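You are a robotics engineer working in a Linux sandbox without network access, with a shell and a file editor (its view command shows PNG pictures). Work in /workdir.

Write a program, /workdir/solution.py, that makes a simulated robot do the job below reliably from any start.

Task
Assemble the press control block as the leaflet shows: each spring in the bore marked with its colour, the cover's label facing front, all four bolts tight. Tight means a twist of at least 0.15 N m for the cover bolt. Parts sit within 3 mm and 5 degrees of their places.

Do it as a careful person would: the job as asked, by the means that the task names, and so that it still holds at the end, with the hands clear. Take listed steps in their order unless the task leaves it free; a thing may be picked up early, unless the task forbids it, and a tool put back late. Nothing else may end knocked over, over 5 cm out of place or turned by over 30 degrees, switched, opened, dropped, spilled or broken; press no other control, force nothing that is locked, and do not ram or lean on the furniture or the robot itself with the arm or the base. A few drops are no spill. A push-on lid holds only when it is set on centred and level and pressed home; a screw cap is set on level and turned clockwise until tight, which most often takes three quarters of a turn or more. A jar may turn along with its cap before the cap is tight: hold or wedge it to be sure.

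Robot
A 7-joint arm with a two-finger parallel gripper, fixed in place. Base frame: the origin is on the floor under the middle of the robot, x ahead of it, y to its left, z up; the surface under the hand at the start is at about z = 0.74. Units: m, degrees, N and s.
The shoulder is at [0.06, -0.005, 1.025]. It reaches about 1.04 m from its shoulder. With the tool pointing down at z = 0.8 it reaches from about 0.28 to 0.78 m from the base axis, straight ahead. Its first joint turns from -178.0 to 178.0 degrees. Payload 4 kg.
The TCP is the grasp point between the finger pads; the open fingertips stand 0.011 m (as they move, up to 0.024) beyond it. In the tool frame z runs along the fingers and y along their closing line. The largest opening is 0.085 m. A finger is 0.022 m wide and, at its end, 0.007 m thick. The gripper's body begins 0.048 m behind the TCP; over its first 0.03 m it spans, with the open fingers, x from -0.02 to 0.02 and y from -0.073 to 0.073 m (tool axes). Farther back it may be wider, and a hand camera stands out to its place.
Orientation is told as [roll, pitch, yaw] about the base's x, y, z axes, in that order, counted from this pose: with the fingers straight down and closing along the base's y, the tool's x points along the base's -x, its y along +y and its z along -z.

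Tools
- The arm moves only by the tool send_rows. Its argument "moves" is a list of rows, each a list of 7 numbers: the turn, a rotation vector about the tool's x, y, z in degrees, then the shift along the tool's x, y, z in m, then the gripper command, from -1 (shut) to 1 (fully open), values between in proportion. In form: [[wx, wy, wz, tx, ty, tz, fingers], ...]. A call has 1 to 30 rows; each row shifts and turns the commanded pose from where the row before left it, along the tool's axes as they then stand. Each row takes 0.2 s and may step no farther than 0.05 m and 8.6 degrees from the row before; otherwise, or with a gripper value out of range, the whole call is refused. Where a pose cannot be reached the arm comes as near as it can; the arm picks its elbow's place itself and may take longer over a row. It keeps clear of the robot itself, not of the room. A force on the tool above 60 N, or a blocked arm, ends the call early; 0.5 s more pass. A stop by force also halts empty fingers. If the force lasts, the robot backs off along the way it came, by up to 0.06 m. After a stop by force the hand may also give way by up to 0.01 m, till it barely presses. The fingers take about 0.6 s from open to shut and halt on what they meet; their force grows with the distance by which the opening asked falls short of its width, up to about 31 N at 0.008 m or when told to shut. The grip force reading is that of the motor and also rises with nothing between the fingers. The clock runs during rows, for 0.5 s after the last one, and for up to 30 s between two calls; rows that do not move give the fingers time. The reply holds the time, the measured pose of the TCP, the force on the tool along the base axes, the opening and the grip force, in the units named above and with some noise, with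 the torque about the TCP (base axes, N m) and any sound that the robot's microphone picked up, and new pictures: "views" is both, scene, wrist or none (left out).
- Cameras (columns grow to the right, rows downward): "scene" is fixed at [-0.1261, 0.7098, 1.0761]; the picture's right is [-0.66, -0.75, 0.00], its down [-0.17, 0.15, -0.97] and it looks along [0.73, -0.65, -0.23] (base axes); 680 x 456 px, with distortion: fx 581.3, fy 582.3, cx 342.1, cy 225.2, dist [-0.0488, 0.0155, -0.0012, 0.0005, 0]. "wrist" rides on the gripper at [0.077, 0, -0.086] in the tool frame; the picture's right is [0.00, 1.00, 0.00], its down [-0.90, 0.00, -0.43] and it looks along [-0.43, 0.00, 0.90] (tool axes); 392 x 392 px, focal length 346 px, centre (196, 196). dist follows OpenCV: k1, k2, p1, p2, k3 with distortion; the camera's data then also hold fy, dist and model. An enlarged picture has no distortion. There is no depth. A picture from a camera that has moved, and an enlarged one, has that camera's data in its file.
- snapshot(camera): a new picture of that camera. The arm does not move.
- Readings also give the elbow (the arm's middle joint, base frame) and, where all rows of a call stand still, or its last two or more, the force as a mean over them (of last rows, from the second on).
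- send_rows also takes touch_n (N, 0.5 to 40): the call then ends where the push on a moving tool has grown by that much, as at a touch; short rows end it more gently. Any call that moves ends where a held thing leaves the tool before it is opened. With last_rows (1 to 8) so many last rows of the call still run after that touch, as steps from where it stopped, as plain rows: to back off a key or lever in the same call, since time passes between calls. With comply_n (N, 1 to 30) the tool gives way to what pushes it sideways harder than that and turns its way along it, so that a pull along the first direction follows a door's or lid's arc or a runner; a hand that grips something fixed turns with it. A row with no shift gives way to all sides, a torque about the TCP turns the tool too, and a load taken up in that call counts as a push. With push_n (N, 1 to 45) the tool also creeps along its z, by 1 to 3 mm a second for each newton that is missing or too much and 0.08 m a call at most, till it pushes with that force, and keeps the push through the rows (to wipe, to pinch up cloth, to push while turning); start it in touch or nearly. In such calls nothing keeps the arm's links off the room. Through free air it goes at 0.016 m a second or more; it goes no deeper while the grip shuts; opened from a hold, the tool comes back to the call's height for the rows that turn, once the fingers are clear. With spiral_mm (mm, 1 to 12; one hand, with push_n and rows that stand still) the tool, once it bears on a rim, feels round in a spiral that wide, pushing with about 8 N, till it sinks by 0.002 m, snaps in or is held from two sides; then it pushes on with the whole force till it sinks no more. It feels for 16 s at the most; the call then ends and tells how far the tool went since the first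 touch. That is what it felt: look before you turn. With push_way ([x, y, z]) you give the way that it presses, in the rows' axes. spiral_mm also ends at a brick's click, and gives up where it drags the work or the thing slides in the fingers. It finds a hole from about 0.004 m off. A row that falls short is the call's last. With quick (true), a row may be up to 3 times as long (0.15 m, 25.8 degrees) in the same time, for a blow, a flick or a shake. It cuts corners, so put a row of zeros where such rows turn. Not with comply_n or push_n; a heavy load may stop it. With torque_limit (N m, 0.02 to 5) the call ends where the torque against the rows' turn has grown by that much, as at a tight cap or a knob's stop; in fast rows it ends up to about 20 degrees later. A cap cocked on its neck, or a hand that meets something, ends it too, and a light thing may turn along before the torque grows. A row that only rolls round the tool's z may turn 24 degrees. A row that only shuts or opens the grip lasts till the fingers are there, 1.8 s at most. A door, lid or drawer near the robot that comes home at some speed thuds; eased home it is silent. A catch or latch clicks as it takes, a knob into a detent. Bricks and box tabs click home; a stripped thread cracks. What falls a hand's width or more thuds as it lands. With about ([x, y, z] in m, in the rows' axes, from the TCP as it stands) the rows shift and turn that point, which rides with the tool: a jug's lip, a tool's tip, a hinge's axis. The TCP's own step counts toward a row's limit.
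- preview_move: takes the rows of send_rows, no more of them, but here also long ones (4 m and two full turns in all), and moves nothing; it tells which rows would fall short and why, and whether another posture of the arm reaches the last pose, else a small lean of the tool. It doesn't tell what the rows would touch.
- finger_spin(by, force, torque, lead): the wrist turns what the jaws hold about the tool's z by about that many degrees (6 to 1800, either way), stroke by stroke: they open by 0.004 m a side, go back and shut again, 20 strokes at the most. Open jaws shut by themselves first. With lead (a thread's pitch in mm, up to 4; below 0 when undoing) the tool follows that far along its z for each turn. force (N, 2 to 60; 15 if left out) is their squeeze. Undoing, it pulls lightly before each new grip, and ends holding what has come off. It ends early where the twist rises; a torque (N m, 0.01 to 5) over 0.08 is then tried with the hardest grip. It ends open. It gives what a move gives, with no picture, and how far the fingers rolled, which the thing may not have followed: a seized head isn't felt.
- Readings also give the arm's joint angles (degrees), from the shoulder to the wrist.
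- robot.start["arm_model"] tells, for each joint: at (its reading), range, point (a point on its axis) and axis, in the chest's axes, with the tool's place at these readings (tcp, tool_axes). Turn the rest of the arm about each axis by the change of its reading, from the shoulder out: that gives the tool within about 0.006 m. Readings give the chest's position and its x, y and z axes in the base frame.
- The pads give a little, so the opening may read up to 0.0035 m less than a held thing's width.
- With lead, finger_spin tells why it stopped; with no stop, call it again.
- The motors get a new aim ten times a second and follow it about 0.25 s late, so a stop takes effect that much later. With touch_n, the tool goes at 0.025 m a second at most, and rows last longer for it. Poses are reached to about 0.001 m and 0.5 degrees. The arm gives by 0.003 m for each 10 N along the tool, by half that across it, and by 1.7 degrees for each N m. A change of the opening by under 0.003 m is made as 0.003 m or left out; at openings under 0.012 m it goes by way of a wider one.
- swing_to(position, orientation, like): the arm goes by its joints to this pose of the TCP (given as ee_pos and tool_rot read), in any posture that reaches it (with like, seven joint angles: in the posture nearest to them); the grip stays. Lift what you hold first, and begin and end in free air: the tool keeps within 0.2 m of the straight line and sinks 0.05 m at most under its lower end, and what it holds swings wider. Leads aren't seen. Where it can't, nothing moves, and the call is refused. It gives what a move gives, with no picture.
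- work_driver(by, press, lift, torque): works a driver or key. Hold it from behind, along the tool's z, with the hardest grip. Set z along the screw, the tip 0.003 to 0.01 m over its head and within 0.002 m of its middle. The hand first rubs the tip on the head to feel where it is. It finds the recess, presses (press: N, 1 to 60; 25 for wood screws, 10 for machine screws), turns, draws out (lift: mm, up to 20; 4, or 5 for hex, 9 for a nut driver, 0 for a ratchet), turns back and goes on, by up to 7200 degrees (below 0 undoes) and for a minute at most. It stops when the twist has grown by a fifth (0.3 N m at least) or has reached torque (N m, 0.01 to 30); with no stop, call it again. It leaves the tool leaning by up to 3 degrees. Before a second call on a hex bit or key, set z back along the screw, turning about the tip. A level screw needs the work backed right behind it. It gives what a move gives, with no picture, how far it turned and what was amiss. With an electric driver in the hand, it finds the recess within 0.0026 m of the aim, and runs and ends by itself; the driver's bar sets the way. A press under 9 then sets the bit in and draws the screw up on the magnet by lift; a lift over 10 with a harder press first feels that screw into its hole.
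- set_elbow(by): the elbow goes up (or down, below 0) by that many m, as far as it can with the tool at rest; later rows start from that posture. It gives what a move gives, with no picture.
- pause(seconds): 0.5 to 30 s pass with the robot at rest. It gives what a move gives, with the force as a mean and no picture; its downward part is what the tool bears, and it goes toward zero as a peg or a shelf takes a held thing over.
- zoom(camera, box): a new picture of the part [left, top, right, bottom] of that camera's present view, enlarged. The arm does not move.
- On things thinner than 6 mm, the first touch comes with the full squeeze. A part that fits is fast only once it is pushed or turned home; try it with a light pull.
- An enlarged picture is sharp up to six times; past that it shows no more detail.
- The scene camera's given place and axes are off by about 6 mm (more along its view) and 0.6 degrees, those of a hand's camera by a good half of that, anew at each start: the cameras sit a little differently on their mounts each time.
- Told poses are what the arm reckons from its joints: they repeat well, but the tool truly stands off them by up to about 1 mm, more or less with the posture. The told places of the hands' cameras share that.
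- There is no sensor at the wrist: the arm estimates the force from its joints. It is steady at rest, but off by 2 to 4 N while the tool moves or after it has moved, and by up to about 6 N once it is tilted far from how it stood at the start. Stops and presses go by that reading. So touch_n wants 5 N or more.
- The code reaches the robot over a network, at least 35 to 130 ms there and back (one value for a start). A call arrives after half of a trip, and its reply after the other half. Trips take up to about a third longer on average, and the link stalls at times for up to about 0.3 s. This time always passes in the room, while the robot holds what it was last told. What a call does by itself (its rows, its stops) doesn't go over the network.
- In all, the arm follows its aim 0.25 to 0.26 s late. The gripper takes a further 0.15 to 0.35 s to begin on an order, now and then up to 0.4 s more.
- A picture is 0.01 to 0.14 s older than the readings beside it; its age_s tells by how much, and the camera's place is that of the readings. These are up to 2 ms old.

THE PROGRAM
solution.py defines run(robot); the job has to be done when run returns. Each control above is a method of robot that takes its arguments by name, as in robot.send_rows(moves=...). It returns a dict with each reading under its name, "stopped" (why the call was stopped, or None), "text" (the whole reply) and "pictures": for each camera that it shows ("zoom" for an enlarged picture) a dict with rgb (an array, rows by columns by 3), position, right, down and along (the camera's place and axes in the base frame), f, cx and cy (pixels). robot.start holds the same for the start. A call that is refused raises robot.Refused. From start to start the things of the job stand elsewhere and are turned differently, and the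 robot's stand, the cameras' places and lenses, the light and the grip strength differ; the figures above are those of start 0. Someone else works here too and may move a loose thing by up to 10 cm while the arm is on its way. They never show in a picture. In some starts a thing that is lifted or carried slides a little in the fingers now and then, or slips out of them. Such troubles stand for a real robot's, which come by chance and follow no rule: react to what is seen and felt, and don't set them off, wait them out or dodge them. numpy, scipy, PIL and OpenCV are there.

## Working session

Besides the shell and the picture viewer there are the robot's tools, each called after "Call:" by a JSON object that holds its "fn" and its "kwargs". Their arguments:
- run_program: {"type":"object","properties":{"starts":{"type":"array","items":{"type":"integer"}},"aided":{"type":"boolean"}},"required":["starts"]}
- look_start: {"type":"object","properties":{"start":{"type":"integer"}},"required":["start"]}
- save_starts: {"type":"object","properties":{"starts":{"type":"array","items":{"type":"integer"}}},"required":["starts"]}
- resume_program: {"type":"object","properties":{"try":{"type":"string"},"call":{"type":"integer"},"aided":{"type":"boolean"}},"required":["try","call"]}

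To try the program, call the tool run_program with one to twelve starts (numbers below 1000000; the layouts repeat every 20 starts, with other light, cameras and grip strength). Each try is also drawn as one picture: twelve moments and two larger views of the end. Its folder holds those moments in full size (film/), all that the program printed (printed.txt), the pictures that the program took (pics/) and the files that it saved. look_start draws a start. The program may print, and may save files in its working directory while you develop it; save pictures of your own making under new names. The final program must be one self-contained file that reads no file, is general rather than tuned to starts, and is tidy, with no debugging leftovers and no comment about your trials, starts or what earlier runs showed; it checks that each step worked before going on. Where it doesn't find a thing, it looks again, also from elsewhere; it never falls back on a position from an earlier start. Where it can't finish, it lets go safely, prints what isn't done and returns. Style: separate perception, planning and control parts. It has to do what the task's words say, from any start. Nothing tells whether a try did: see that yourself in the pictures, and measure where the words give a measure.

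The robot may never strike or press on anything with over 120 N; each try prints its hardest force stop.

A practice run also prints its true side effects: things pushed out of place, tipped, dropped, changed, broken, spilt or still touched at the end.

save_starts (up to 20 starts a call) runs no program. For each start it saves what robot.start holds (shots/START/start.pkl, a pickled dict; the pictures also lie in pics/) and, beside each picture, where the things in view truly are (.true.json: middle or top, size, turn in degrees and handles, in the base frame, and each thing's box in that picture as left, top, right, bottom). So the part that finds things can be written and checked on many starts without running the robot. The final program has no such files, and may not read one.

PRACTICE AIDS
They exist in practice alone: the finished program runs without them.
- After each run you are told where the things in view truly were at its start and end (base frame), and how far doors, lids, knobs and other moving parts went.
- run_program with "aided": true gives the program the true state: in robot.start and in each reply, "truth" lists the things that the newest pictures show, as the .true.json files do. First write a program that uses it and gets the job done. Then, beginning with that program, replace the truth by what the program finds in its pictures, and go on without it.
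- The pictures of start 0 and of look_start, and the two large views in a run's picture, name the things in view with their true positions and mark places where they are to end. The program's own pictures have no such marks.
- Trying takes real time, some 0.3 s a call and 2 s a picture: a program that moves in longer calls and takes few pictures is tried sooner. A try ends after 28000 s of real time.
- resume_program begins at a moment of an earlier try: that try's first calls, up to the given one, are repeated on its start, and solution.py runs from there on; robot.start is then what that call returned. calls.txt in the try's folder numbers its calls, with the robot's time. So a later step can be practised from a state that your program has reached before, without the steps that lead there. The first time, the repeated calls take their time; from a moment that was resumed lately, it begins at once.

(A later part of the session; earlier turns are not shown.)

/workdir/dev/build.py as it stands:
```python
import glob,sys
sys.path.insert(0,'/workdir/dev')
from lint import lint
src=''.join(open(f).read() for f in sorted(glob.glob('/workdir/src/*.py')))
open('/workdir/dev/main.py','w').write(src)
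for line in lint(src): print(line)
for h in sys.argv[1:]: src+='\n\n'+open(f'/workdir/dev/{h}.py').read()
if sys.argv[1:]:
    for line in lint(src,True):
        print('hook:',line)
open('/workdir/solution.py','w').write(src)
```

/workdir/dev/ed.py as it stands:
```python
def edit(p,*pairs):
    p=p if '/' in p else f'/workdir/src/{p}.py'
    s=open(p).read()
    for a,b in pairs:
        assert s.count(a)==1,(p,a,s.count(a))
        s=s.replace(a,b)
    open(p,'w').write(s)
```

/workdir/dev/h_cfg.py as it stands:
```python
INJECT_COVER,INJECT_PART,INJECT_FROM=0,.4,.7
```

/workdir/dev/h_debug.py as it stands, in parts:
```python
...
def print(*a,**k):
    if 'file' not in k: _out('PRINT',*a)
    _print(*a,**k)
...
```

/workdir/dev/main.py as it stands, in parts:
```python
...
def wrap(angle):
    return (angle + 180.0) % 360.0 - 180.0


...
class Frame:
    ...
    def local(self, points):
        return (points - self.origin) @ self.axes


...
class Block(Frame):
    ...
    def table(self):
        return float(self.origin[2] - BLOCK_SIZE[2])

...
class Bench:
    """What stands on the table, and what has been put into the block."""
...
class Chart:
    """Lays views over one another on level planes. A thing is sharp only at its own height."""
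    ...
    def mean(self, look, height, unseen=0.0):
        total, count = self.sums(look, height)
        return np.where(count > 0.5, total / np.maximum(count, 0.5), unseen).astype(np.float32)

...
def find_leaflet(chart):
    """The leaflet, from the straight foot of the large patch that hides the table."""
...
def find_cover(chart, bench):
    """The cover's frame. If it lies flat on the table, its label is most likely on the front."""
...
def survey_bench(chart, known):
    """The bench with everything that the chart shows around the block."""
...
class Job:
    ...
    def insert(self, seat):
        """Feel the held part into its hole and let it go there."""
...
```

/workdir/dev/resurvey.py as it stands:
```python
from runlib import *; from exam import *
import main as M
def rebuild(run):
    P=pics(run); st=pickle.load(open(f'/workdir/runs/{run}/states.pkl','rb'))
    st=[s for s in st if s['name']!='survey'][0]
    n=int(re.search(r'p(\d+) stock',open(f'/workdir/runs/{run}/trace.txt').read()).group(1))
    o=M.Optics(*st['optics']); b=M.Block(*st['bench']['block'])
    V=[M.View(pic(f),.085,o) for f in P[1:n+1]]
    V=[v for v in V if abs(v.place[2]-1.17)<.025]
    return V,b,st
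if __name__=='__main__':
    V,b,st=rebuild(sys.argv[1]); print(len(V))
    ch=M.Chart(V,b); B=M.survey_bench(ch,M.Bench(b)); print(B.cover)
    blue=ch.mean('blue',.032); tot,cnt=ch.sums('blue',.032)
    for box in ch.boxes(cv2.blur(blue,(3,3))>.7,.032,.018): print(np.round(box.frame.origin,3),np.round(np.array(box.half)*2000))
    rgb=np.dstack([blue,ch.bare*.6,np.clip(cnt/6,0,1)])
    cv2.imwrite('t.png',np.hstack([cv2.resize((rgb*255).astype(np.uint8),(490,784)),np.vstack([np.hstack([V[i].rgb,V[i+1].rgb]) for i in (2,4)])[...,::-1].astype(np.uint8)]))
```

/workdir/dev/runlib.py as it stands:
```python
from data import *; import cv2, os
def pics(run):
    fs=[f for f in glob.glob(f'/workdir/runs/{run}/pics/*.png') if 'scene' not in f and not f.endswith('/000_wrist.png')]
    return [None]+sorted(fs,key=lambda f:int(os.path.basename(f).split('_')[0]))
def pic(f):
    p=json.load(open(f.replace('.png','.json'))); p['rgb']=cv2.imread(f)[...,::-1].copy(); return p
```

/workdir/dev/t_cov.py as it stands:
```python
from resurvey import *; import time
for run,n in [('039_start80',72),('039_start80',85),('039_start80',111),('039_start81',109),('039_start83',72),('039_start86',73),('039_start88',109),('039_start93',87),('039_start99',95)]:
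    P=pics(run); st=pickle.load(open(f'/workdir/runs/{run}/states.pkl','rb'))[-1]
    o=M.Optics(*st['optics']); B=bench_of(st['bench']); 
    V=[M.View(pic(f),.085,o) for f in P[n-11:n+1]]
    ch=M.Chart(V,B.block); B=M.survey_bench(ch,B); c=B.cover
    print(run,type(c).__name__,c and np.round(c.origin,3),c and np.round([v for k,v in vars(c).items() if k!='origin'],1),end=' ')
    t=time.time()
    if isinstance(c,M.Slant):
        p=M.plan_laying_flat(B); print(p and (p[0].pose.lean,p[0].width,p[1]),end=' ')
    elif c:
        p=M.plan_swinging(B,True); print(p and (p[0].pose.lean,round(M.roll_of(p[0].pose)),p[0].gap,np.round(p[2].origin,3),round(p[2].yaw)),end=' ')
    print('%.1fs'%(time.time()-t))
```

View /workdir/dev/t.png

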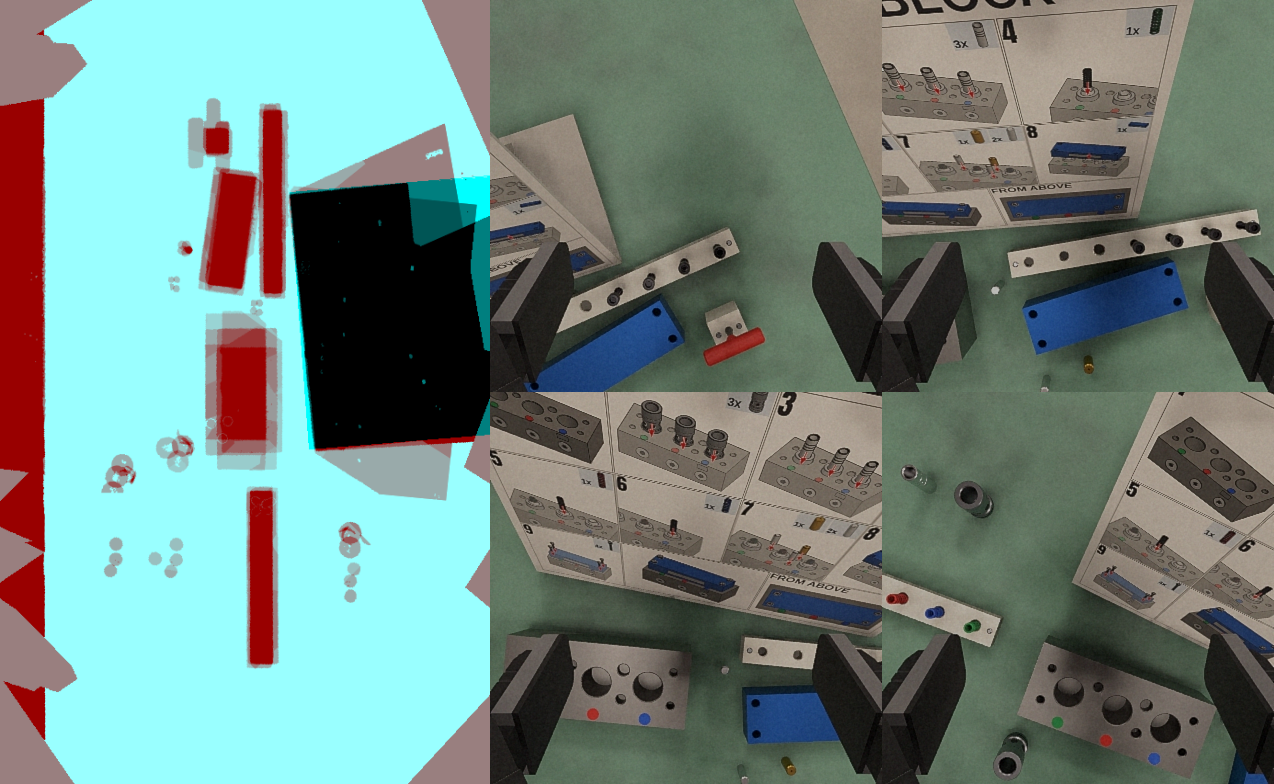

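```bash
cd /workdir/dev; cat > /tmp/e3.py <<'E'
import sys; sys.path.insert(0,'/workdir/dev')
from ed import edit
edit('d_survey',
("    bench = replace(known, cover=None)\n","    bench = replace(known, leaflet=find_leaflet(chart) or known.leaflet, cover=None)\n"),
("    hidden = cv2.resize(1 - chart.bare, None, fx=0.25, fy=0.25, interpolation=cv2.INTER_AREA)\n",
"""    hidden = np.maximum(1 - chart.bare - chart.mean("blue", 0), 0)
    hidden = cv2.resize(hidden, None, fx=0.25, fy=0.25, interpolation=cv2.INTER_AREA)
"""),
('''the large patch that hides the table."""''','''the large patch, other than blue, that hides the table."""'''))
edit('i_job',
('''        chart = Chart(views, self.bench.block)
        self.bench.leaflet = find_leaflet(chart) or self.bench.leaflet
        self.bench = survey_bench(chart, self.bench)
''','''        self.bench = survey_bench(Chart(views, self.bench.block), self.bench)
'''))
E
python3 /tmp/e3.py; python3 build.py; sed -i 's/B=M.survey_bench(ch,B); c=B.cover/B=M.survey_bench(ch,B); c=B.cover; print(np.round(B.leaflet.frame.origin,3),round(B.leaflet.frame.yaw),end=" ")/' t_cov.py; python3 t_cov.py | cut -c1-200; cat > t_leaf2.py <<'E'
from resurvey import *
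for f in sorted(glob.glob('/workdir/runs/036*/states.pkl')+glob.glob('/workdir/runs/040*/states.pkl')):
    run=f.split('/')[-2]
    try: V,b,st=rebuild(run)
    except Exception: continue
    ch=M.Chart(V,b); L=M.find_leaflet(ch); o=st['bench']['leaflet']; B=M.Bench(b,L); c=M.find_cover(ch,B); oc=st['bench']['cover']
    print(run,L and (np.round(L.frame.local(o[0])*1000)[:2],round(L.frame.yaw-o[1],1)),type(c).__name__,c and np.round((c.origin-oc[0])*1000,1),c and round(M.wrap(c.yaw-oc[1]),1))
E
python3 t_leaf2.py
```

```text
[0.761 0.279 0.741] 0 039_start80 Slant [0.566 0.026 0.772] [95.6  0.6 90.7] (np.float64(-0.5978337483785348), np.float64(0.038), Pose(place=array([0.42074534, 0.39876723, 0.7951114 ]), heading=227.86
[0.761 0.279 0.741] 0 039_start80 Slant [ 0.569 -0.006  0.773] [ 95.6   0.2 -89.3] (np.float64(-0.18158427754626935), np.float64(0.038), Pose(place=array([0.42059437, 0.3747677 , 0.7951114 ]), heading
[0.761 0.279 0.741] 0 039_start80 Slant [0.566 0.026 0.773] [95.5  0.5 90.6] (np.float64(-0.47780995894889167), np.float64(0.038), Pose(place=array([0.42059437, 0.3747677 , 0.7951114 ]), heading=226.1
[0.738 0.01  0.74 ] -12 039_start81 Frame [0.726 0.096 0.772] [172.8] None 0.3s
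[ 0.802 -0.035  0.74 ] -6 039_start83 Frame [ 0.435 -0.045  0.772] [177.5] (np.float64(0.0), 105, 0.01, array([0.42 , 0.274, 0.772]), 172) 0.0s
[0.771 0.16  0.739] 10 039_start86 Slant [ 0.568 -0.092  0.781] [ 1.066e+02 -1.000e-01  3.000e+01] (np.float64(0.06508467792345875), np.float64(0.062), Pose(place=array([0.42162249, 0.29851515, 0.7658
[0.754 0.024 0.74 ] -7 039_start88 Frame [0.691 0.037 0.772] [172.3] (np.float64(0.0), 73, 0.01, array([0.422, 0.374, 0.772]), 181) 0.0s
[ 0.766 -0.01   0.739] -12 039_start93 Frame [ 0.677 -0.078  0.771] [-172.4] (np.float64(0.0), 111, 0.01, array([ 0.421, -0.283,  0.771]), 97) 0.1s
[0.593 0.621 0.74 ] 50 039_start99 Frame [0.405 0.303 0.772] [-122.8] (np.float64(0.0), 114, 0.01, array([0.174, 0.491, 0.772]), 167) 0.0s
036_start46 (array([0., 0.]), np.float64(0.0)) Frame [0.7 0.1 0. ] 0.2
036_start47 (array([0., 0.]), np.float64(0.0)) Frame [0.4 0.1 0. ] 0.4
036_start48 (array([0., 0.]), np.float64(0.0)) Frame [-0.3 -0.5  0. ] -0.1
036_start50 (array([0., 0.]), np.float64(0.0)) Frame [-0.3 -0.5  0. ] -0.2
036_start51 (array([0., 0.]), np.float64(0.0)) Frame [-0.3 -0.1  0. ] -0.3
036_start53 (array([0., 0.]), np.float64(0.0)) Frame [-1.6  0.1  0. ] -0.0
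036_start55 (array([0., 0.]), np.float64(0.0)) Frame [-0.3 -0.   0. ] 0.1
036_start56 (array([0., 0.]), np.float64(0.0)) Frame [-3.9 -1.2  0. ] 0.0
036_start57 (array([0., 0.]), np.float64(0.0)) Frame [-0.9 -0.2  0. ] -0.3
036_start58 (array([0., 0.]), np.float64(0.0)) Frame [-0.4  0.5  0. ] 0.4
036_start59 (array([0., 0.]), np.float64(0.0)) Frame [-0.3 -0.5  0. ] 0.4
040_start100 (array([0., 0.]), np.float64(0.0)) Frame [ 0.  -0.1  0. ] -0.0
040_start101 (array([0., 0.]), np.float64(0.0)) Frame [ 0.  -0.1  0. ] -0.0
040_start102 (array([0., 0.]), np.float64(0.0)) Frame [-0. -0.  0.] -0.0
040_start103 (array([0., 0.]), np.float64(0.0)) Frame [-1.  -0.1  0. ] 0.1
040_start104 (array([0., 0.]), np.float64(0.0)) Frame [-0.  0.  0.] -0.0
040_start105 (array([0., 0.]), np.float64(0.0)) Frame [ 0.1 -0.   0. ] 0.0
040_start106 (array([0., 0.]), np.float64(0.0)) Frame [-0.  0.  0.] 0.0
040_start107 (array([ 0., -6.]), np.float64(0.0)) Frame [0. 0. 0.] 0.0
040_start108 (array([0., 0.]), np.float64(0.0)) Frame [-0.  0.  0.] -0.0
040_start109 (array([0., 0.]), np.float64(0.0)) Frame [-0.  0.  0.] -0.0
040_start110 (array([0., 0.]), np.float64(0.0)) Frame [-0.  0.  0.] -0.0
040_start111 (array([0., 0.]), np.float64(0.0)) Frame [ 0. -0.  0.] 0.0
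```

```bash
cd /workdir; echo "INJECT_COVER,INJECT_PART,INJECT_FROM=1,0,.55" > dev/h_cfg.py; python3 dev/build.py h_debug h_loose h_cfg h_inject
```

```text
(no output)
```

Call:
{"fn": "run_program", "kwargs": {"starts": [80,83,86,93,99,84,87,91], "aided": true}}

```text
start 80: the program ran to its end; ended at 633 s after 484 calls; force stops 0; side effects: none; picture: runs/043_start80/film.png
truly, at the start (base frame, m): valve cage middle [0.666, 0.271, 0.767], turned -66.0 degrees; hollow poppet middle [0.434, 0.325, 0.767], turned -10.0 degrees; green poppet spring middle [0.605, 0.335, 0.766], turned -90.0 degrees; valve cage middle [0.682, 0.334, 0.767], turned 115.0 degrees; hollow poppet middle [0.68, 0.412, 0.767], turned -100.0 degrees; red poppet spring middle [0.605, 0.427, 0.766], turned -90.0 degrees; valve cage middle [0.359, 0.377, 0.767], turned 57.0 degrees; hollow poppet middle [0.453, 0.199, 0.767], turned -92.0 degrees; blue poppet spring middle [0.605, 0.381, 0.766], turned -90.0 degrees; dowel pin middle [0.717, 0.024, 0.755], turned -172.0 degrees; dowel pin middle [0.711, -0.098, 0.755], turned -154.0 degrees; brass orifice middle [0.513, 0.109, 0.752], turned 154.0 degrees; blue control cover middle [0.492, -0.079, 0.756], turned 47.0 degrees; cover bolt middle [0.625, -0.16, 0.771], turned -90.0 degrees; cover bolt middle [0.625, -0.202, 0.771], turned -90.0 degrees; cover bolt middle [0.625, -0.244, 0.771], turned -90.0 degrees
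truly, at the end (base frame, m): valve cage middle [0.58, 0.206, 0.779], turned 0.0 degrees; hollow poppet middle [0.58, 0.15, 0.787], turned 32.0 degrees; green poppet spring middle [0.579, 0.206, 0.803], turned -33.0 degrees; valve cage middle [0.58, 0.094, 0.779], turned 176.0 degrees; hollow poppet middle [0.58, 0.094, 0.787], turned -42.0 degrees; red poppet spring middle [0.58, 0.151, 0.803], turned -54.0 degrees; valve cage middle [0.58, 0.15, 0.779], turned 94.0 degrees; hollow poppet middle [0.58, 0.206, 0.787], turned -14.0 degrees; blue poppet spring middle [0.58, 0.093, 0.803], turned -43.0 degrees; dowel pin middle [0.564, 0.122, 0.795], turned -71.0 degrees; brass orifice middle [0.596, 0.122, 0.796], turned -116.0 degrees; blue control cover middle [0.448, 0.35, 0.768], turned 46.0 degrees; cover bolt middle [0.625, -0.16, 0.771], turned -90.0 degrees; cover bolt middle [0.625, -0.202, 0.771], turned -90.0 degrees; cover bolt middle [0.625, -0.244, 0.771], turned -90.0 degrees; cover bolt middle [0.625, -0.286, 0.771], turned -90.0 degrees
cover: let go on purpose
cover: the cover is not where it was
cover: the cover is not where it was
cover: the cover is not where it was
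Not done: cover, bolt 1, bolt 2, bolt 3, bolt 4
sim 633 real 634 pics 103

start 83: the program ran to its end; ended at 570 s after 434 calls; force stops 0; side effects: none; picture: runs/043_start83/film.png
truly, at the start (base frame, m): valve cage middle [0.402, 0.187, 0.767], turned -72.0 degrees; hollow poppet middle [0.733, 0.233, 0.767], turned -101.0 degrees; green poppet spring middle [0.605, 0.235, 0.766], turned -90.0 degrees; valve cage middle [0.769, 0.317, 0.767], turned 27.0 degrees; hollow poppet middle [0.786, 0.233, 0.767], turned -49.0 degrees; red poppet spring middle [0.605, 0.327, 0.766], turned -90.0 degrees; valve cage middle [0.686, 0.146, 0.767], turned 9.0 degrees; hollow poppet middle [0.494, 0.233, 0.767], turned 70.0 degrees; blue poppet spring middle [0.605, 0.281, 0.766], turned -90.0 degrees; dowel pin middle [0.504, 0.041, 0.755], turned 61.0 degrees; dowel pin middle [0.653, -0.074, 0.755], turned -93.0 degrees; brass orifice middle [0.679, -0.065, 0.752], turned 62.0 degrees; blue control cover middle [0.438, -0.072, 0.756], turned -81.0 degrees; cover bolt middle [0.625, -0.26, 0.771], turned -90.0 degrees; cover bolt middle [0.625, -0.302, 0.771], turned -90.0 degrees; cover bolt middle [0.625, -0.344, 0.771], turned -90.0 degrees
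truly, at the end (base frame, m): valve cage middle [0.581, 0.05, 0.779], turned -18.0 degrees; hollow poppet middle [0.581, 0.051, 0.787], turned -33.0 degrees; green poppet spring middle [0.58, 0.106, 0.803], turned -13.0 degrees; valve cage middle [0.58, -0.006, 0.779], turned 93.0 degrees; hollow poppet middle [0.58, -0.005, 0.787], turned -157.0 degrees; red poppet spring middle [0.581, 0.05, 0.803], turned -37.0 degrees; valve cage middle [0.58, 0.106, 0.779], turned 86.0 degrees; hollow poppet middle [0.58, 0.106, 0.787], turned 131.0 degrees; blue poppet spring middle [0.58, -0.005, 0.803], turned 154.0 degrees; dowel pin middle [0.564, 0.022, 0.795], turned 141.0 degrees; brass orifice middle [0.596, 0.022, 0.796], turned 139.0 degrees; blue control cover middle [0.494, 0.04, 0.756], turned -85.0 degrees; cover bolt middle [0.625, -0.26, 0.771], turned -90.0 degrees; cover bolt middle [0.625, -0.302, 0.771], turned -90.0 degrees; cover bolt middle [0.625, -0.344, 0.771], turned -90.0 degrees; cover bolt middle [0.625, -0.386, 0.771], turned -90.0 degrees
cover: let go on purpose
cover: the fingers did not close on it
cover: the cover lies where the fingers have no room
cover: the cover lies where the fingers have no room
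Not done: cover, bolt 1, bolt 2, bolt 3, bolt 4
sim 570 real 584 pics 101

start 86: the program ran to its end; ended at 671 s after 510 calls; force stops 0; side effects: none; picture: runs/043_start86/film.png
truly, at the start (base frame, m): valve cage middle [0.407, 0.229, 0.767], turned 117.0 degrees; hollow poppet middle [0.499, 0.453, 0.767], turned 177.0 degrees; green poppet spring middle [0.67, 0.181, 0.759], turned -107.0 degrees; valve cage middle [0.38, 0.425, 0.767], turned -97.0 degrees; hollow poppet middle [0.558, 0.258, 0.767], turned 51.0 degrees; red poppet spring middle [0.605, 0.327, 0.766], turned -90.0 degrees; valve cage middle [0.683, 0.286, 0.767], turned -138.0 degrees; hollow poppet middle [0.654, 0.517, 0.767], turned 85.0 degrees; blue poppet spring middle [0.605, 0.281, 0.766], turned -90.0 degrees; dowel pin middle [0.721, -0.32, 0.755], turned -54.0 degrees; dowel pin middle [0.67, 0.149, 0.755], turned 125.0 degrees; brass orifice middle [0.682, -0.037, 0.752], turned 113.0 degrees; blue control cover middle [0.516, -0.163, 0.756], turned 95.0 degrees; cover bolt middle [0.625, -0.26, 0.771], turned -90.0 degrees; cover bolt middle [0.625, -0.302, 0.771], turned -90.0 degrees; cover bolt middle [0.625, -0.344, 0.771], turned -90.0 degrees
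truly, at the end (base frame, m): valve cage middle [0.58, 0.05, 0.779], turned 167.0 degrees; hollow poppet middle [0.58, 0.051, 0.787], turned -145.0 degrees; green poppet spring middle [0.58, 0.106, 0.803], turned -100.0 degrees; valve cage middle [0.58, 0.106, 0.779], turned -59.0 degrees; hollow poppet middle [0.58, 0.106, 0.787], turned 113.0 degrees; red poppet spring middle [0.579, 0.051, 0.803], turned -37.0 degrees; valve cage middle [0.58, -0.006, 0.779], turned -82.0 degrees; hollow poppet middle [0.58, -0.006, 0.787], turned 132.0 degrees; blue poppet spring middle [0.58, -0.006, 0.803], turned -25.0 degrees; dowel pin middle [0.564, 0.022, 0.795], turned -115.0 degrees; dowel pin middle [0.596, 0.078, 0.795], turned -162.0 degrees; brass orifice middle [0.596, 0.022, 0.796], turned -152.0 degrees; blue control cover middle [0.429, 0.466, 0.756], turned -93.0 degrees; cover bolt middle [0.625, -0.26, 0.771], turned -90.0 degrees; cover bolt middle [0.625, -0.302, 0.771], turned -90.0 degrees; cover bolt middle [0.625, -0.344, 0.771], turned -90.0 degrees
cover: let go on purpose
cover: the cover is not where it was
cover: the cover is not where it was
cover: the cover is not where it was
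Not done: cover, bolt 1, bolt 2, bolt 3, bolt 4
sim 671 real 666 pics 104

start 93: the program ran to its end; ended at 653 s after 463 calls; force stops 0; side effects: none; picture: runs/043_start93/film.png
truly, at the start (base frame, m): valve cage middle [0.509, 0.221, 0.767], turned 16.0 degrees; hollow poppet middle [0.656, 0.165, 0.767], turned 132.0 degrees; green poppet spring middle [0.605, 0.135, 0.766], turned -90.0 degrees; valve cage middle [0.666, -0.035, 0.767], turned 150.0 degrees; hollow poppet middle [0.666, 0.114, 0.767], turned -109.0 degrees; red poppet spring middle [0.605, 0.227, 0.766], turned -90.0 degrees; valve cage middle [0.678, 0.47, 0.767], turned -164.0 degrees; hollow poppet middle [0.352, 0.196, 0.767], turned 145.0 degrees; blue poppet spring middle [0.605, 0.181, 0.766], turned -90.0 degrees; dowel pin middle [0.503, -0.069, 0.755], turned 13.0 degrees; dowel pin middle [0.688, -0.096, 0.755], turned 177.0 degrees; brass orifice middle [0.667, -0.317, 0.752], turned 99.0 degrees; blue control cover middle [0.443, -0.31, 0.756], turned -153.0 degrees; cover bolt middle [0.625, -0.36, 0.771], turned -90.0 degrees; cover bolt middle [0.625, -0.402, 0.771], turned -90.0 degrees; cover bolt middle [0.625, -0.444, 0.771], turned -90.0 degrees
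truly, at the end (base frame, m): blue control cover middle [0.579, -0.05, 0.812], turned -90.0 degrees; cover bolt middle [0.562, -0.132, 0.814], turned -144.0 degrees; cover bolt middle [0.598, 0.032, 0.814], turned -112.0 degrees; cover bolt middle [0.562, 0.032, 0.814], turned -108.0 degrees; cover bolt middle [0.598, -0.132, 0.814], turned -132.0 degrees; steel press block middle [0.58, -0.05, 0.768], turned -90.0 degrees; press control leaflet middle [0.872, -0.032, 0.873], turned -100.0 degrees; red hex key middle [0.535, -0.46, 0.785], turned -90.0 degrees
cover: let go on purpose
The block is assembled.
sim 653 real 627 pics 89

start 99: the program ran to its end; ended at 699 s after 527 calls; force stops 0; side effects: none; picture: runs/043_start99/film.png
truly, at the start (base frame, m): valve cage middle [0.271, 0.507, 0.767], turned -36.0 degrees; hollow poppet middle [0.159, 0.54, 0.767], turned 130.0 degrees; green poppet spring middle [0.398, 0.579, 0.759], turned 37.0 degrees; valve cage middle [0.181, 0.651, 0.767], turned 171.0 degrees; hollow poppet middle [0.253, 0.387, 0.767], turned -72.0 degrees; red poppet spring middle [0.267, 0.659, 0.766], turned -45.0 degrees; valve cage middle [0.155, 0.447, 0.767], turned -126.0 degrees; hollow poppet middle [0.315, 0.757, 0.767], turned 134.0 degrees; blue poppet spring middle [0.3, 0.626, 0.766], turned -45.0 degrees; dowel pin middle [0.728, 0.139, 0.755], turned -133.0 degrees; dowel pin middle [0.744, 0.311, 0.755], turned -14.0 degrees; brass orifice middle [0.566, 0.181, 0.752], turned 168.0 degrees; blue control cover middle [0.42, 0.259, 0.756], turned -16.0 degrees; cover bolt middle [0.697, 0.258, 0.771], turned -45.0 degrees; cover bolt middle [0.726, 0.228, 0.771], turned -45.0 degrees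; cover bolt middle [0.756, 0.199, 0.771], turned -45.0 degrees
truly, at the end (base frame, m): valve cage middle [0.446, 0.445, 0.779], turned 23.0 degrees; hollow poppet middle [0.446, 0.445, 0.787], turned -120.0 degrees; green poppet spring middle [0.405, 0.486, 0.803], turned 123.0 degrees; valve cage middle [0.406, 0.485, 0.779], turned -129.0 degrees; hollow poppet middle [0.406, 0.486, 0.787], turned -1.0 degrees; red poppet spring middle [0.445, 0.445, 0.803], turned 20.0 degrees; valve cage middle [0.485, 0.405, 0.779], turned -68.0 degrees; hollow poppet middle [0.485, 0.405, 0.787], turned 26.0 degrees; blue poppet spring middle [0.486, 0.405, 0.803], turned 31.0 degrees; dowel pin middle [0.454, 0.414, 0.795], turned -34.0 degrees; brass orifice middle [0.477, 0.437, 0.796], turned 104.0 degrees; blue control cover middle [0.209, 0.484, 0.768], turned 77.0 degrees; cover bolt middle [0.697, 0.258, 0.771], turned -45.0 degrees; cover bolt middle [0.726, 0.228, 0.771], turned -45.0 degrees; cover bolt middle [0.756, 0.199, 0.771], turned -45.0 degrees; cover bolt middle [0.786, 0.169, 0.771], turned -45.0 degrees
poppet in the green bore: it slipped out of the fingers
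cover: let go on purpose
cover: the cover is not where it was
cover: the cover is not where it was
cover: the cover is not where it was
Not done: cover, bolt 1, bolt 2, bolt 3, bolt 4
sim 699 real 683 pics 119

start 84: the program ran to its end; ended at 687 s after 489 calls; force stops 0; side effects: none; picture: runs/043_start84/film.png
truly, at the start (base frame, m): valve cage middle [0.576, 0.399, 0.767], turned 100.0 degrees; hollow poppet middle [0.718, 0.225, 0.767], turned 0.0 degrees; green poppet spring middle [0.655, 0.285, 0.766], turned -90.0 degrees; valve cage middle [0.763, 0.167, 0.767], turned -109.0 degrees; hollow poppet middle [0.434, 0.207, 0.767], turned 50.0 degrees; red poppet spring middle [0.655, 0.377, 0.766], turned -90.0 degrees; valve cage middle [0.805, 0.391, 0.767], turned -85.0 degrees; hollow poppet middle [0.746, 0.113, 0.767], turned -20.0 degrees; blue poppet spring middle [0.655, 0.331, 0.766], turned -90.0 degrees; dowel pin middle [0.485, -0.132, 0.755], turned 161.0 degrees; dowel pin middle [0.77, -0.204, 0.755], turned -71.0 degrees; brass orifice middle [0.708, 0.12, 0.752], turned 136.0 degrees; blue control cover middle [0.602, -0.117, 0.756], turned -103.0 degrees; cover bolt middle [0.675, -0.21, 0.771], turned -90.0 degrees; cover bolt middle [0.675, -0.252, 0.771], turned -90.0 degrees; cover bolt middle [0.675, -0.294, 0.771], turned -90.0 degrees
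truly, at the end (base frame, m): blue control cover middle [0.631, 0.1, 0.812], turned -90.0 degrees; cover bolt middle [0.612, 0.182, 0.814], turned 17.0 degrees; cover bolt middle [0.612, 0.018, 0.814], turned -113.0 degrees; cover bolt middle [0.648, 0.182, 0.814], turned 63.0 degrees; cover bolt middle [0.648, 0.018, 0.814], turned 19.0 degrees; steel press block middle [0.63, 0.1, 0.768], turned -90.0 degrees; red hex key middle [0.585, -0.31, 0.785], turned -90.0 degrees
cover: let go on purpose
The block is assembled.
sim 687 real 680 pics 91

start 87: the program ran to its end; ended at 664 s after 498 calls; force stops 0; side effects: none; picture: runs/043_start87/film.png
truly, at the start (base frame, m): valve cage middle [0.451, 0.154, 0.767], turned 176.0 degrees; hollow poppet middle [0.445, 0.226, 0.767], turned -38.0 degrees; green poppet spring middle [0.605, 0.285, 0.766], turned -90.0 degrees; valve cage middle [0.685, 0.273, 0.767], turned 15.0 degrees; hollow poppet middle [0.692, 0.215, 0.767], turned 8.0 degrees; red poppet spring middle [0.605, 0.377, 0.766], turned -90.0 degrees; valve cage middle [0.447, 0.298, 0.767], turned 36.0 degrees; hollow poppet middle [0.674, 0.115, 0.767], turned -88.0 degrees; blue poppet spring middle [0.605, 0.331, 0.766], turned -90.0 degrees; dowel pin middle [0.476, -0.084, 0.755], turned 34.0 degrees; dowel pin middle [0.452, -0.015, 0.755], turned 103.0 degrees; brass orifice middle [0.651, -0.083, 0.752], turned -115.0 degrees; blue control cover middle [0.561, -0.128, 0.756], turned -93.0 degrees; cover bolt middle [0.625, -0.21, 0.771], turned -90.0 degrees; cover bolt middle [0.625, -0.252, 0.771], turned -90.0 degrees; cover bolt middle [0.625, -0.294, 0.771], turned -90.0 degrees
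truly, at the end (base frame, m): blue control cover middle [0.58, 0.101, 0.812], turned -89.0 degrees; cover bolt middle [0.599, 0.018, 0.814], turned 16.0 degrees; cover bolt middle [0.562, 0.182, 0.814], turned 65.0 degrees; cover bolt middle [0.562, 0.018, 0.814], turned 58.0 degrees; cover bolt middle [0.598, 0.182, 0.814], turned 62.0 degrees; steel press block middle [0.58, 0.1, 0.768], turned -90.0 degrees; press control leaflet middle [0.863, 0.235, 0.873], turned -83.0 degrees; red hex key middle [0.535, -0.31, 0.785], turned -90.0 degrees
cage in the green bore: the cage is not where it was
cover: let go on purpose
The block is assembled.
sim 664 real 642 pics 106

start 91: the program ran to its end; ended at 677 s after 499 calls; force stops 0; side effects: none; picture: runs/043_start91/film.png
truly, at the start (base frame, m): valve cage middle [0.701, 0.081, 0.767], turned 44.0 degrees; hollow poppet middle [0.65, 0.55, 0.767], turned 5.0 degrees; green poppet spring middle [0.605, 0.285, 0.766], turned -90.0 degrees; valve cage middle [0.503, 0.128, 0.767], turned -90.0 degrees; hollow poppet middle [0.38, 0.088, 0.767], turned 11.0 degrees; red poppet spring middle [0.605, 0.377, 0.766], turned -90.0 degrees; valve cage middle [0.336, 0.206, 0.767], turned -111.0 degrees; hollow poppet middle [0.45, 0.407, 0.767], turned 91.0 degrees; blue poppet spring middle [0.605, 0.331, 0.766], turned -90.0 degrees; dowel pin middle [0.661, -0.165, 0.755], turned 74.0 degrees; dowel pin middle [0.692, -0.074, 0.755], turned 67.0 degrees; brass orifice middle [0.71, 0.031, 0.752], turned -174.0 degrees; blue control cover middle [0.534, -0.131, 0.756], turned -109.0 degrees; cover bolt middle [0.625, -0.21, 0.771], turned -90.0 degrees; cover bolt middle [0.625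, -0.252, 0.771], turned -90.0 degrees; cover bolt middle [0.625, -0.294, 0.771], turned -90.0 degrees
truly, at the end (base frame, m): blue control cover middle [0.58, 0.101, 0.812], turned -90.0 degrees; cover bolt middle [0.598, 0.018, 0.814], turned 21.0 degrees; cover bolt middle [0.562, 0.182, 0.814], turned 65.0 degrees; cover bolt middle [0.562, 0.018, 0.814], turned -111.0 degrees; cover bolt middle [0.598, 0.182, 0.814], turned 66.0 degrees; steel press block middle [0.58, 0.1, 0.768], turned -90.0 degrees; press control leaflet middle [0.882, 0.188, 0.873], turned -93.0 degrees; red hex key middle [0.535, -0.31, 0.785], turned -90.0 degrees
dowel 2: the dowel is not where it was
cover: let go on purpose
The block is assembled.
sim 677 real 689 pics 104
```

```bash
cd /workdir; for s in 80 83 86 99 93; do echo == $s; sed -n '/INJECT/,$p' runs/043_start$s/trace.txt | grep -v "cover on\|marks\|locate\|elbow\|block moved\|stock" | cut -c1-150 | head -19; done
```

```text
== 80
424 p61 INJECT [0.572 0.032 0.876] beside 17
424 p61 PRINT cover: let go on purpose
456 p74 body cost=212.75 at=[538.67, -28.09, 783.77] angles=[69.29, -8.21, 87.09] 
456 p74 laying lean=8.21 roll=17.49 to=[421.31, 398.34, 795.09] width=0.03 
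474 p74 took width=31.7 short=0.0 
482 p74 set down short=3.27 
492 p75 cover share=0.48 moved=[-8.34, 8.74, -7.63] yaw=-0.62 
492 p75 PRINT cover: the cover is not where it was
522 p88 body cost=73.45 at=[448.46, 373.31, 770.2] angles=[137.14, -0.78, 89.39] 
522 p88 laying lean=0.78 roll=3.28 to=[442.51, -81.82, 795.09] width=0.03 
539 p88 took width=31.7 short=0.0 
549 p88 set down short=3.11 
558 p89 cover share=0.46 moved=[3.75, 12.99, -7.28] yaw=-0.6 
558 p89 PRINT cover: the cover is not where it was
592 p102 body cost=97.99 at=[435.11, -116.66, 770.61] angles=[77.58, 0.18, 90.19] 
592 p102 laying lean=-0.18 roll=4.86 to=[421.65, 374.53, 795.09] width=0.03 
612 p102 took width=31.7 short=0.0 
620 p102 set down short=3.15 
630 p103 cover share=0.43 moved=[-8.02, 9.45, -6.19] yaw=-0.17 
== 83
427 p59 INJECT [ 0.53  -0.026  0.875] beside 8
427 p59 PRINT cover: let go on purpose
460 p72 body cost=375.17 at=[505.83, -38.07, 757.7] angles=[4.55, 0.9, 1.55] 
468 p73 cover share=0.92 moved=[-0.37, 0.27, -0.2] yaw=0.08 
468 p73 label evidence=0.35 upright=1.0 
468 p73 swinging lean=0.0 roll=71.71 to=[420.06, 273.78, 771.56] yaw=172.25 over=0.0 
485 p73 PRINT cover: the fingers did not close on it
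523 p87 body cost=200.16 at=[492.64, 39.17, 758.74] angles=[4.84, -2.72, 17.55] 
523 p87 PRINT cover: the cover lies where the fingers have no room
563 p101 body cost=208.74 at=[492.95, 39.0, 757.93] angles=[4.48, -0.0, 17.54] 
563 p101 PRINT cover: the cover lies where the fingers have no room
570 p101 PRINT Not done: cover, bolt 1, bolt 2, bolt 3, bolt 4
== 86
404 p59 INJECT [ 0.583 -0.052  0.875] beside 2
404 p59 PRINT cover: let go on purpose
435 p72 body cost=528.76 at=[567.52, -108.18, 768.26] angles=[112.68, -0.03, 35.75] 
435 p72 laying lean=0.03 roll=34.71 to=[422.25, 274.23, 765.73] width=0.06 
452 p72 took width=63.6 short=0.0 
460 p72 set down short=14.61 
465 p73 cover share=0.96 moved=[4.59, -4.67, 0.41] yaw=-0.36 
465 p73 label evidence=0.22 upright=0.0 
465 p73 swinging lean=0.0 roll=0.54 to=[422.25, 274.23, 771.03] yaw=172.13 over=1.0 
473 p73 took width=55.9 short=0.0 
484 p73 foot short=2.62 
490 p73 laid force=[1.4, 0.0, 1.8] 
494 p74 cover share=0.15 moved=[3.46, 9.76, -0.06] yaw=1.45 
494 p74 PRINT cover: the cover is not where it was
524 p87 body cost=88.89 at=[442.85, 416.03, 755.54] angles=[171.93, 0.02, -0.84] 
530 p88 cover share=0.98 moved=[-0.33, 0.16, -0.62] yaw=-0.1 
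530 p88 label evidence=0.24 upright=0.0 
530 p88 swinging lean=0.0 roll=39.03 to=[420.65, -182.0, 771.03] yaw=153.22 over=1.0 
543 p88 took width=55.9 short=0.0 
== 99
490 p77 INJECT [0.462 0.393 0.875] beside -17
490 p77 PRINT cover: let go on purpose
523 p90 body cost=91.41 at=[429.01, 337.58, 771.31] angles=[47.64, 1.17, 89.36] 
523 p90 laying lean=-1.17 roll=84.75 to=[172.62, 489.94, 794.33] width=0.03 
539 p90 took width=31.5 short=0.0 
547 p90 set down short=7.98 
558 p91 cover share=0.44 moved=[-11.46, 4.5, -4.85] yaw=-0.36 
558 p91 PRINT cover: the cover is not where it was
590 p104 body cost=79.19 at=[207.64, 481.6, 771.41] angles=[166.72, -0.01, 89.76] 
590 p104 laying lean=0.01 roll=3.77 to=[495.54, 167.94, 794.33] width=0.03 
604 p104 took width=31.5 short=0.0 
614 p104 set down short=5.61 
625 p105 cover share=0.45 moved=[-4.69, 11.5, -2.98] yaw=-0.05 
625 p105 PRINT cover: the cover is not where it was
657 p118 body cost=48.37 at=[506.03, 134.82, 770.91] angles=[111.15, -0.14, 90.21] 
657 p118 laying lean=0.14 roll=4.33 to=[173.33, 490.39, 794.33] width=0.03 
678 p118 took width=31.5 short=0.0 
687 p118 set down short=4.56 
696 p119 cover share=0.45 moved=[-11.6, 6.18, -5.3] yaw=0.09 
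== 93
424 p59 INJECT [ 0.611 -0.046  0.875] beside -10
424 p59 PRINT cover: let go on purpose
458 p72 body cost=90.63 at=[719.03, -55.59, 757.73] angles=[176.42, 0.06, -2.68] 
466 p73 cover share=0.96 moved=[-0.52, -0.55, 0.03] yaw=0.3 
466 p73 label evidence=0.0 upright=0.0 
466 p73 swinging lean=0.0 roll=85.37 to=[422.87, -282.93, 771.61] yaw=52.06 over=1.0 
479 p73 took width=56.0 short=0.0 
493 p73 foot short=10.42 
499 p73 laid force=[1.6, -0.7, -3.5] 
505 p74 cover share=0.9 moved=[-4.76, 2.38, -0.08] yaw=0.46 
505 p74 label evidence=0.23 upright=1.0 
508 p75 cover share=1.0 moved=[0.19, -0.11, -0.06] yaw=0.05 
516 p75 took width=56.0 short=0.0 
520 p76 HAND cover top=[612.46, -50.1, 864.3] heading=90.6 TRUE d=[0.1, 0.5, -0.3] tilt=1 yaw=-90.0
520 p76 grip share=0.96 shift=[0.07, 0.48, -0.1] tilt=-0.87 
527 p77 cover share=0.94 moved=[-0.25, -0.04, -0.35] yaw=-0.08 
527 p77 STEP bolt 1
532 p78 plan bolt 1 lean=0.0 roll=-30.0 top=[625.21, -401.67, 797.61] 
542 p78 took width=12.8 short=0.0 
```

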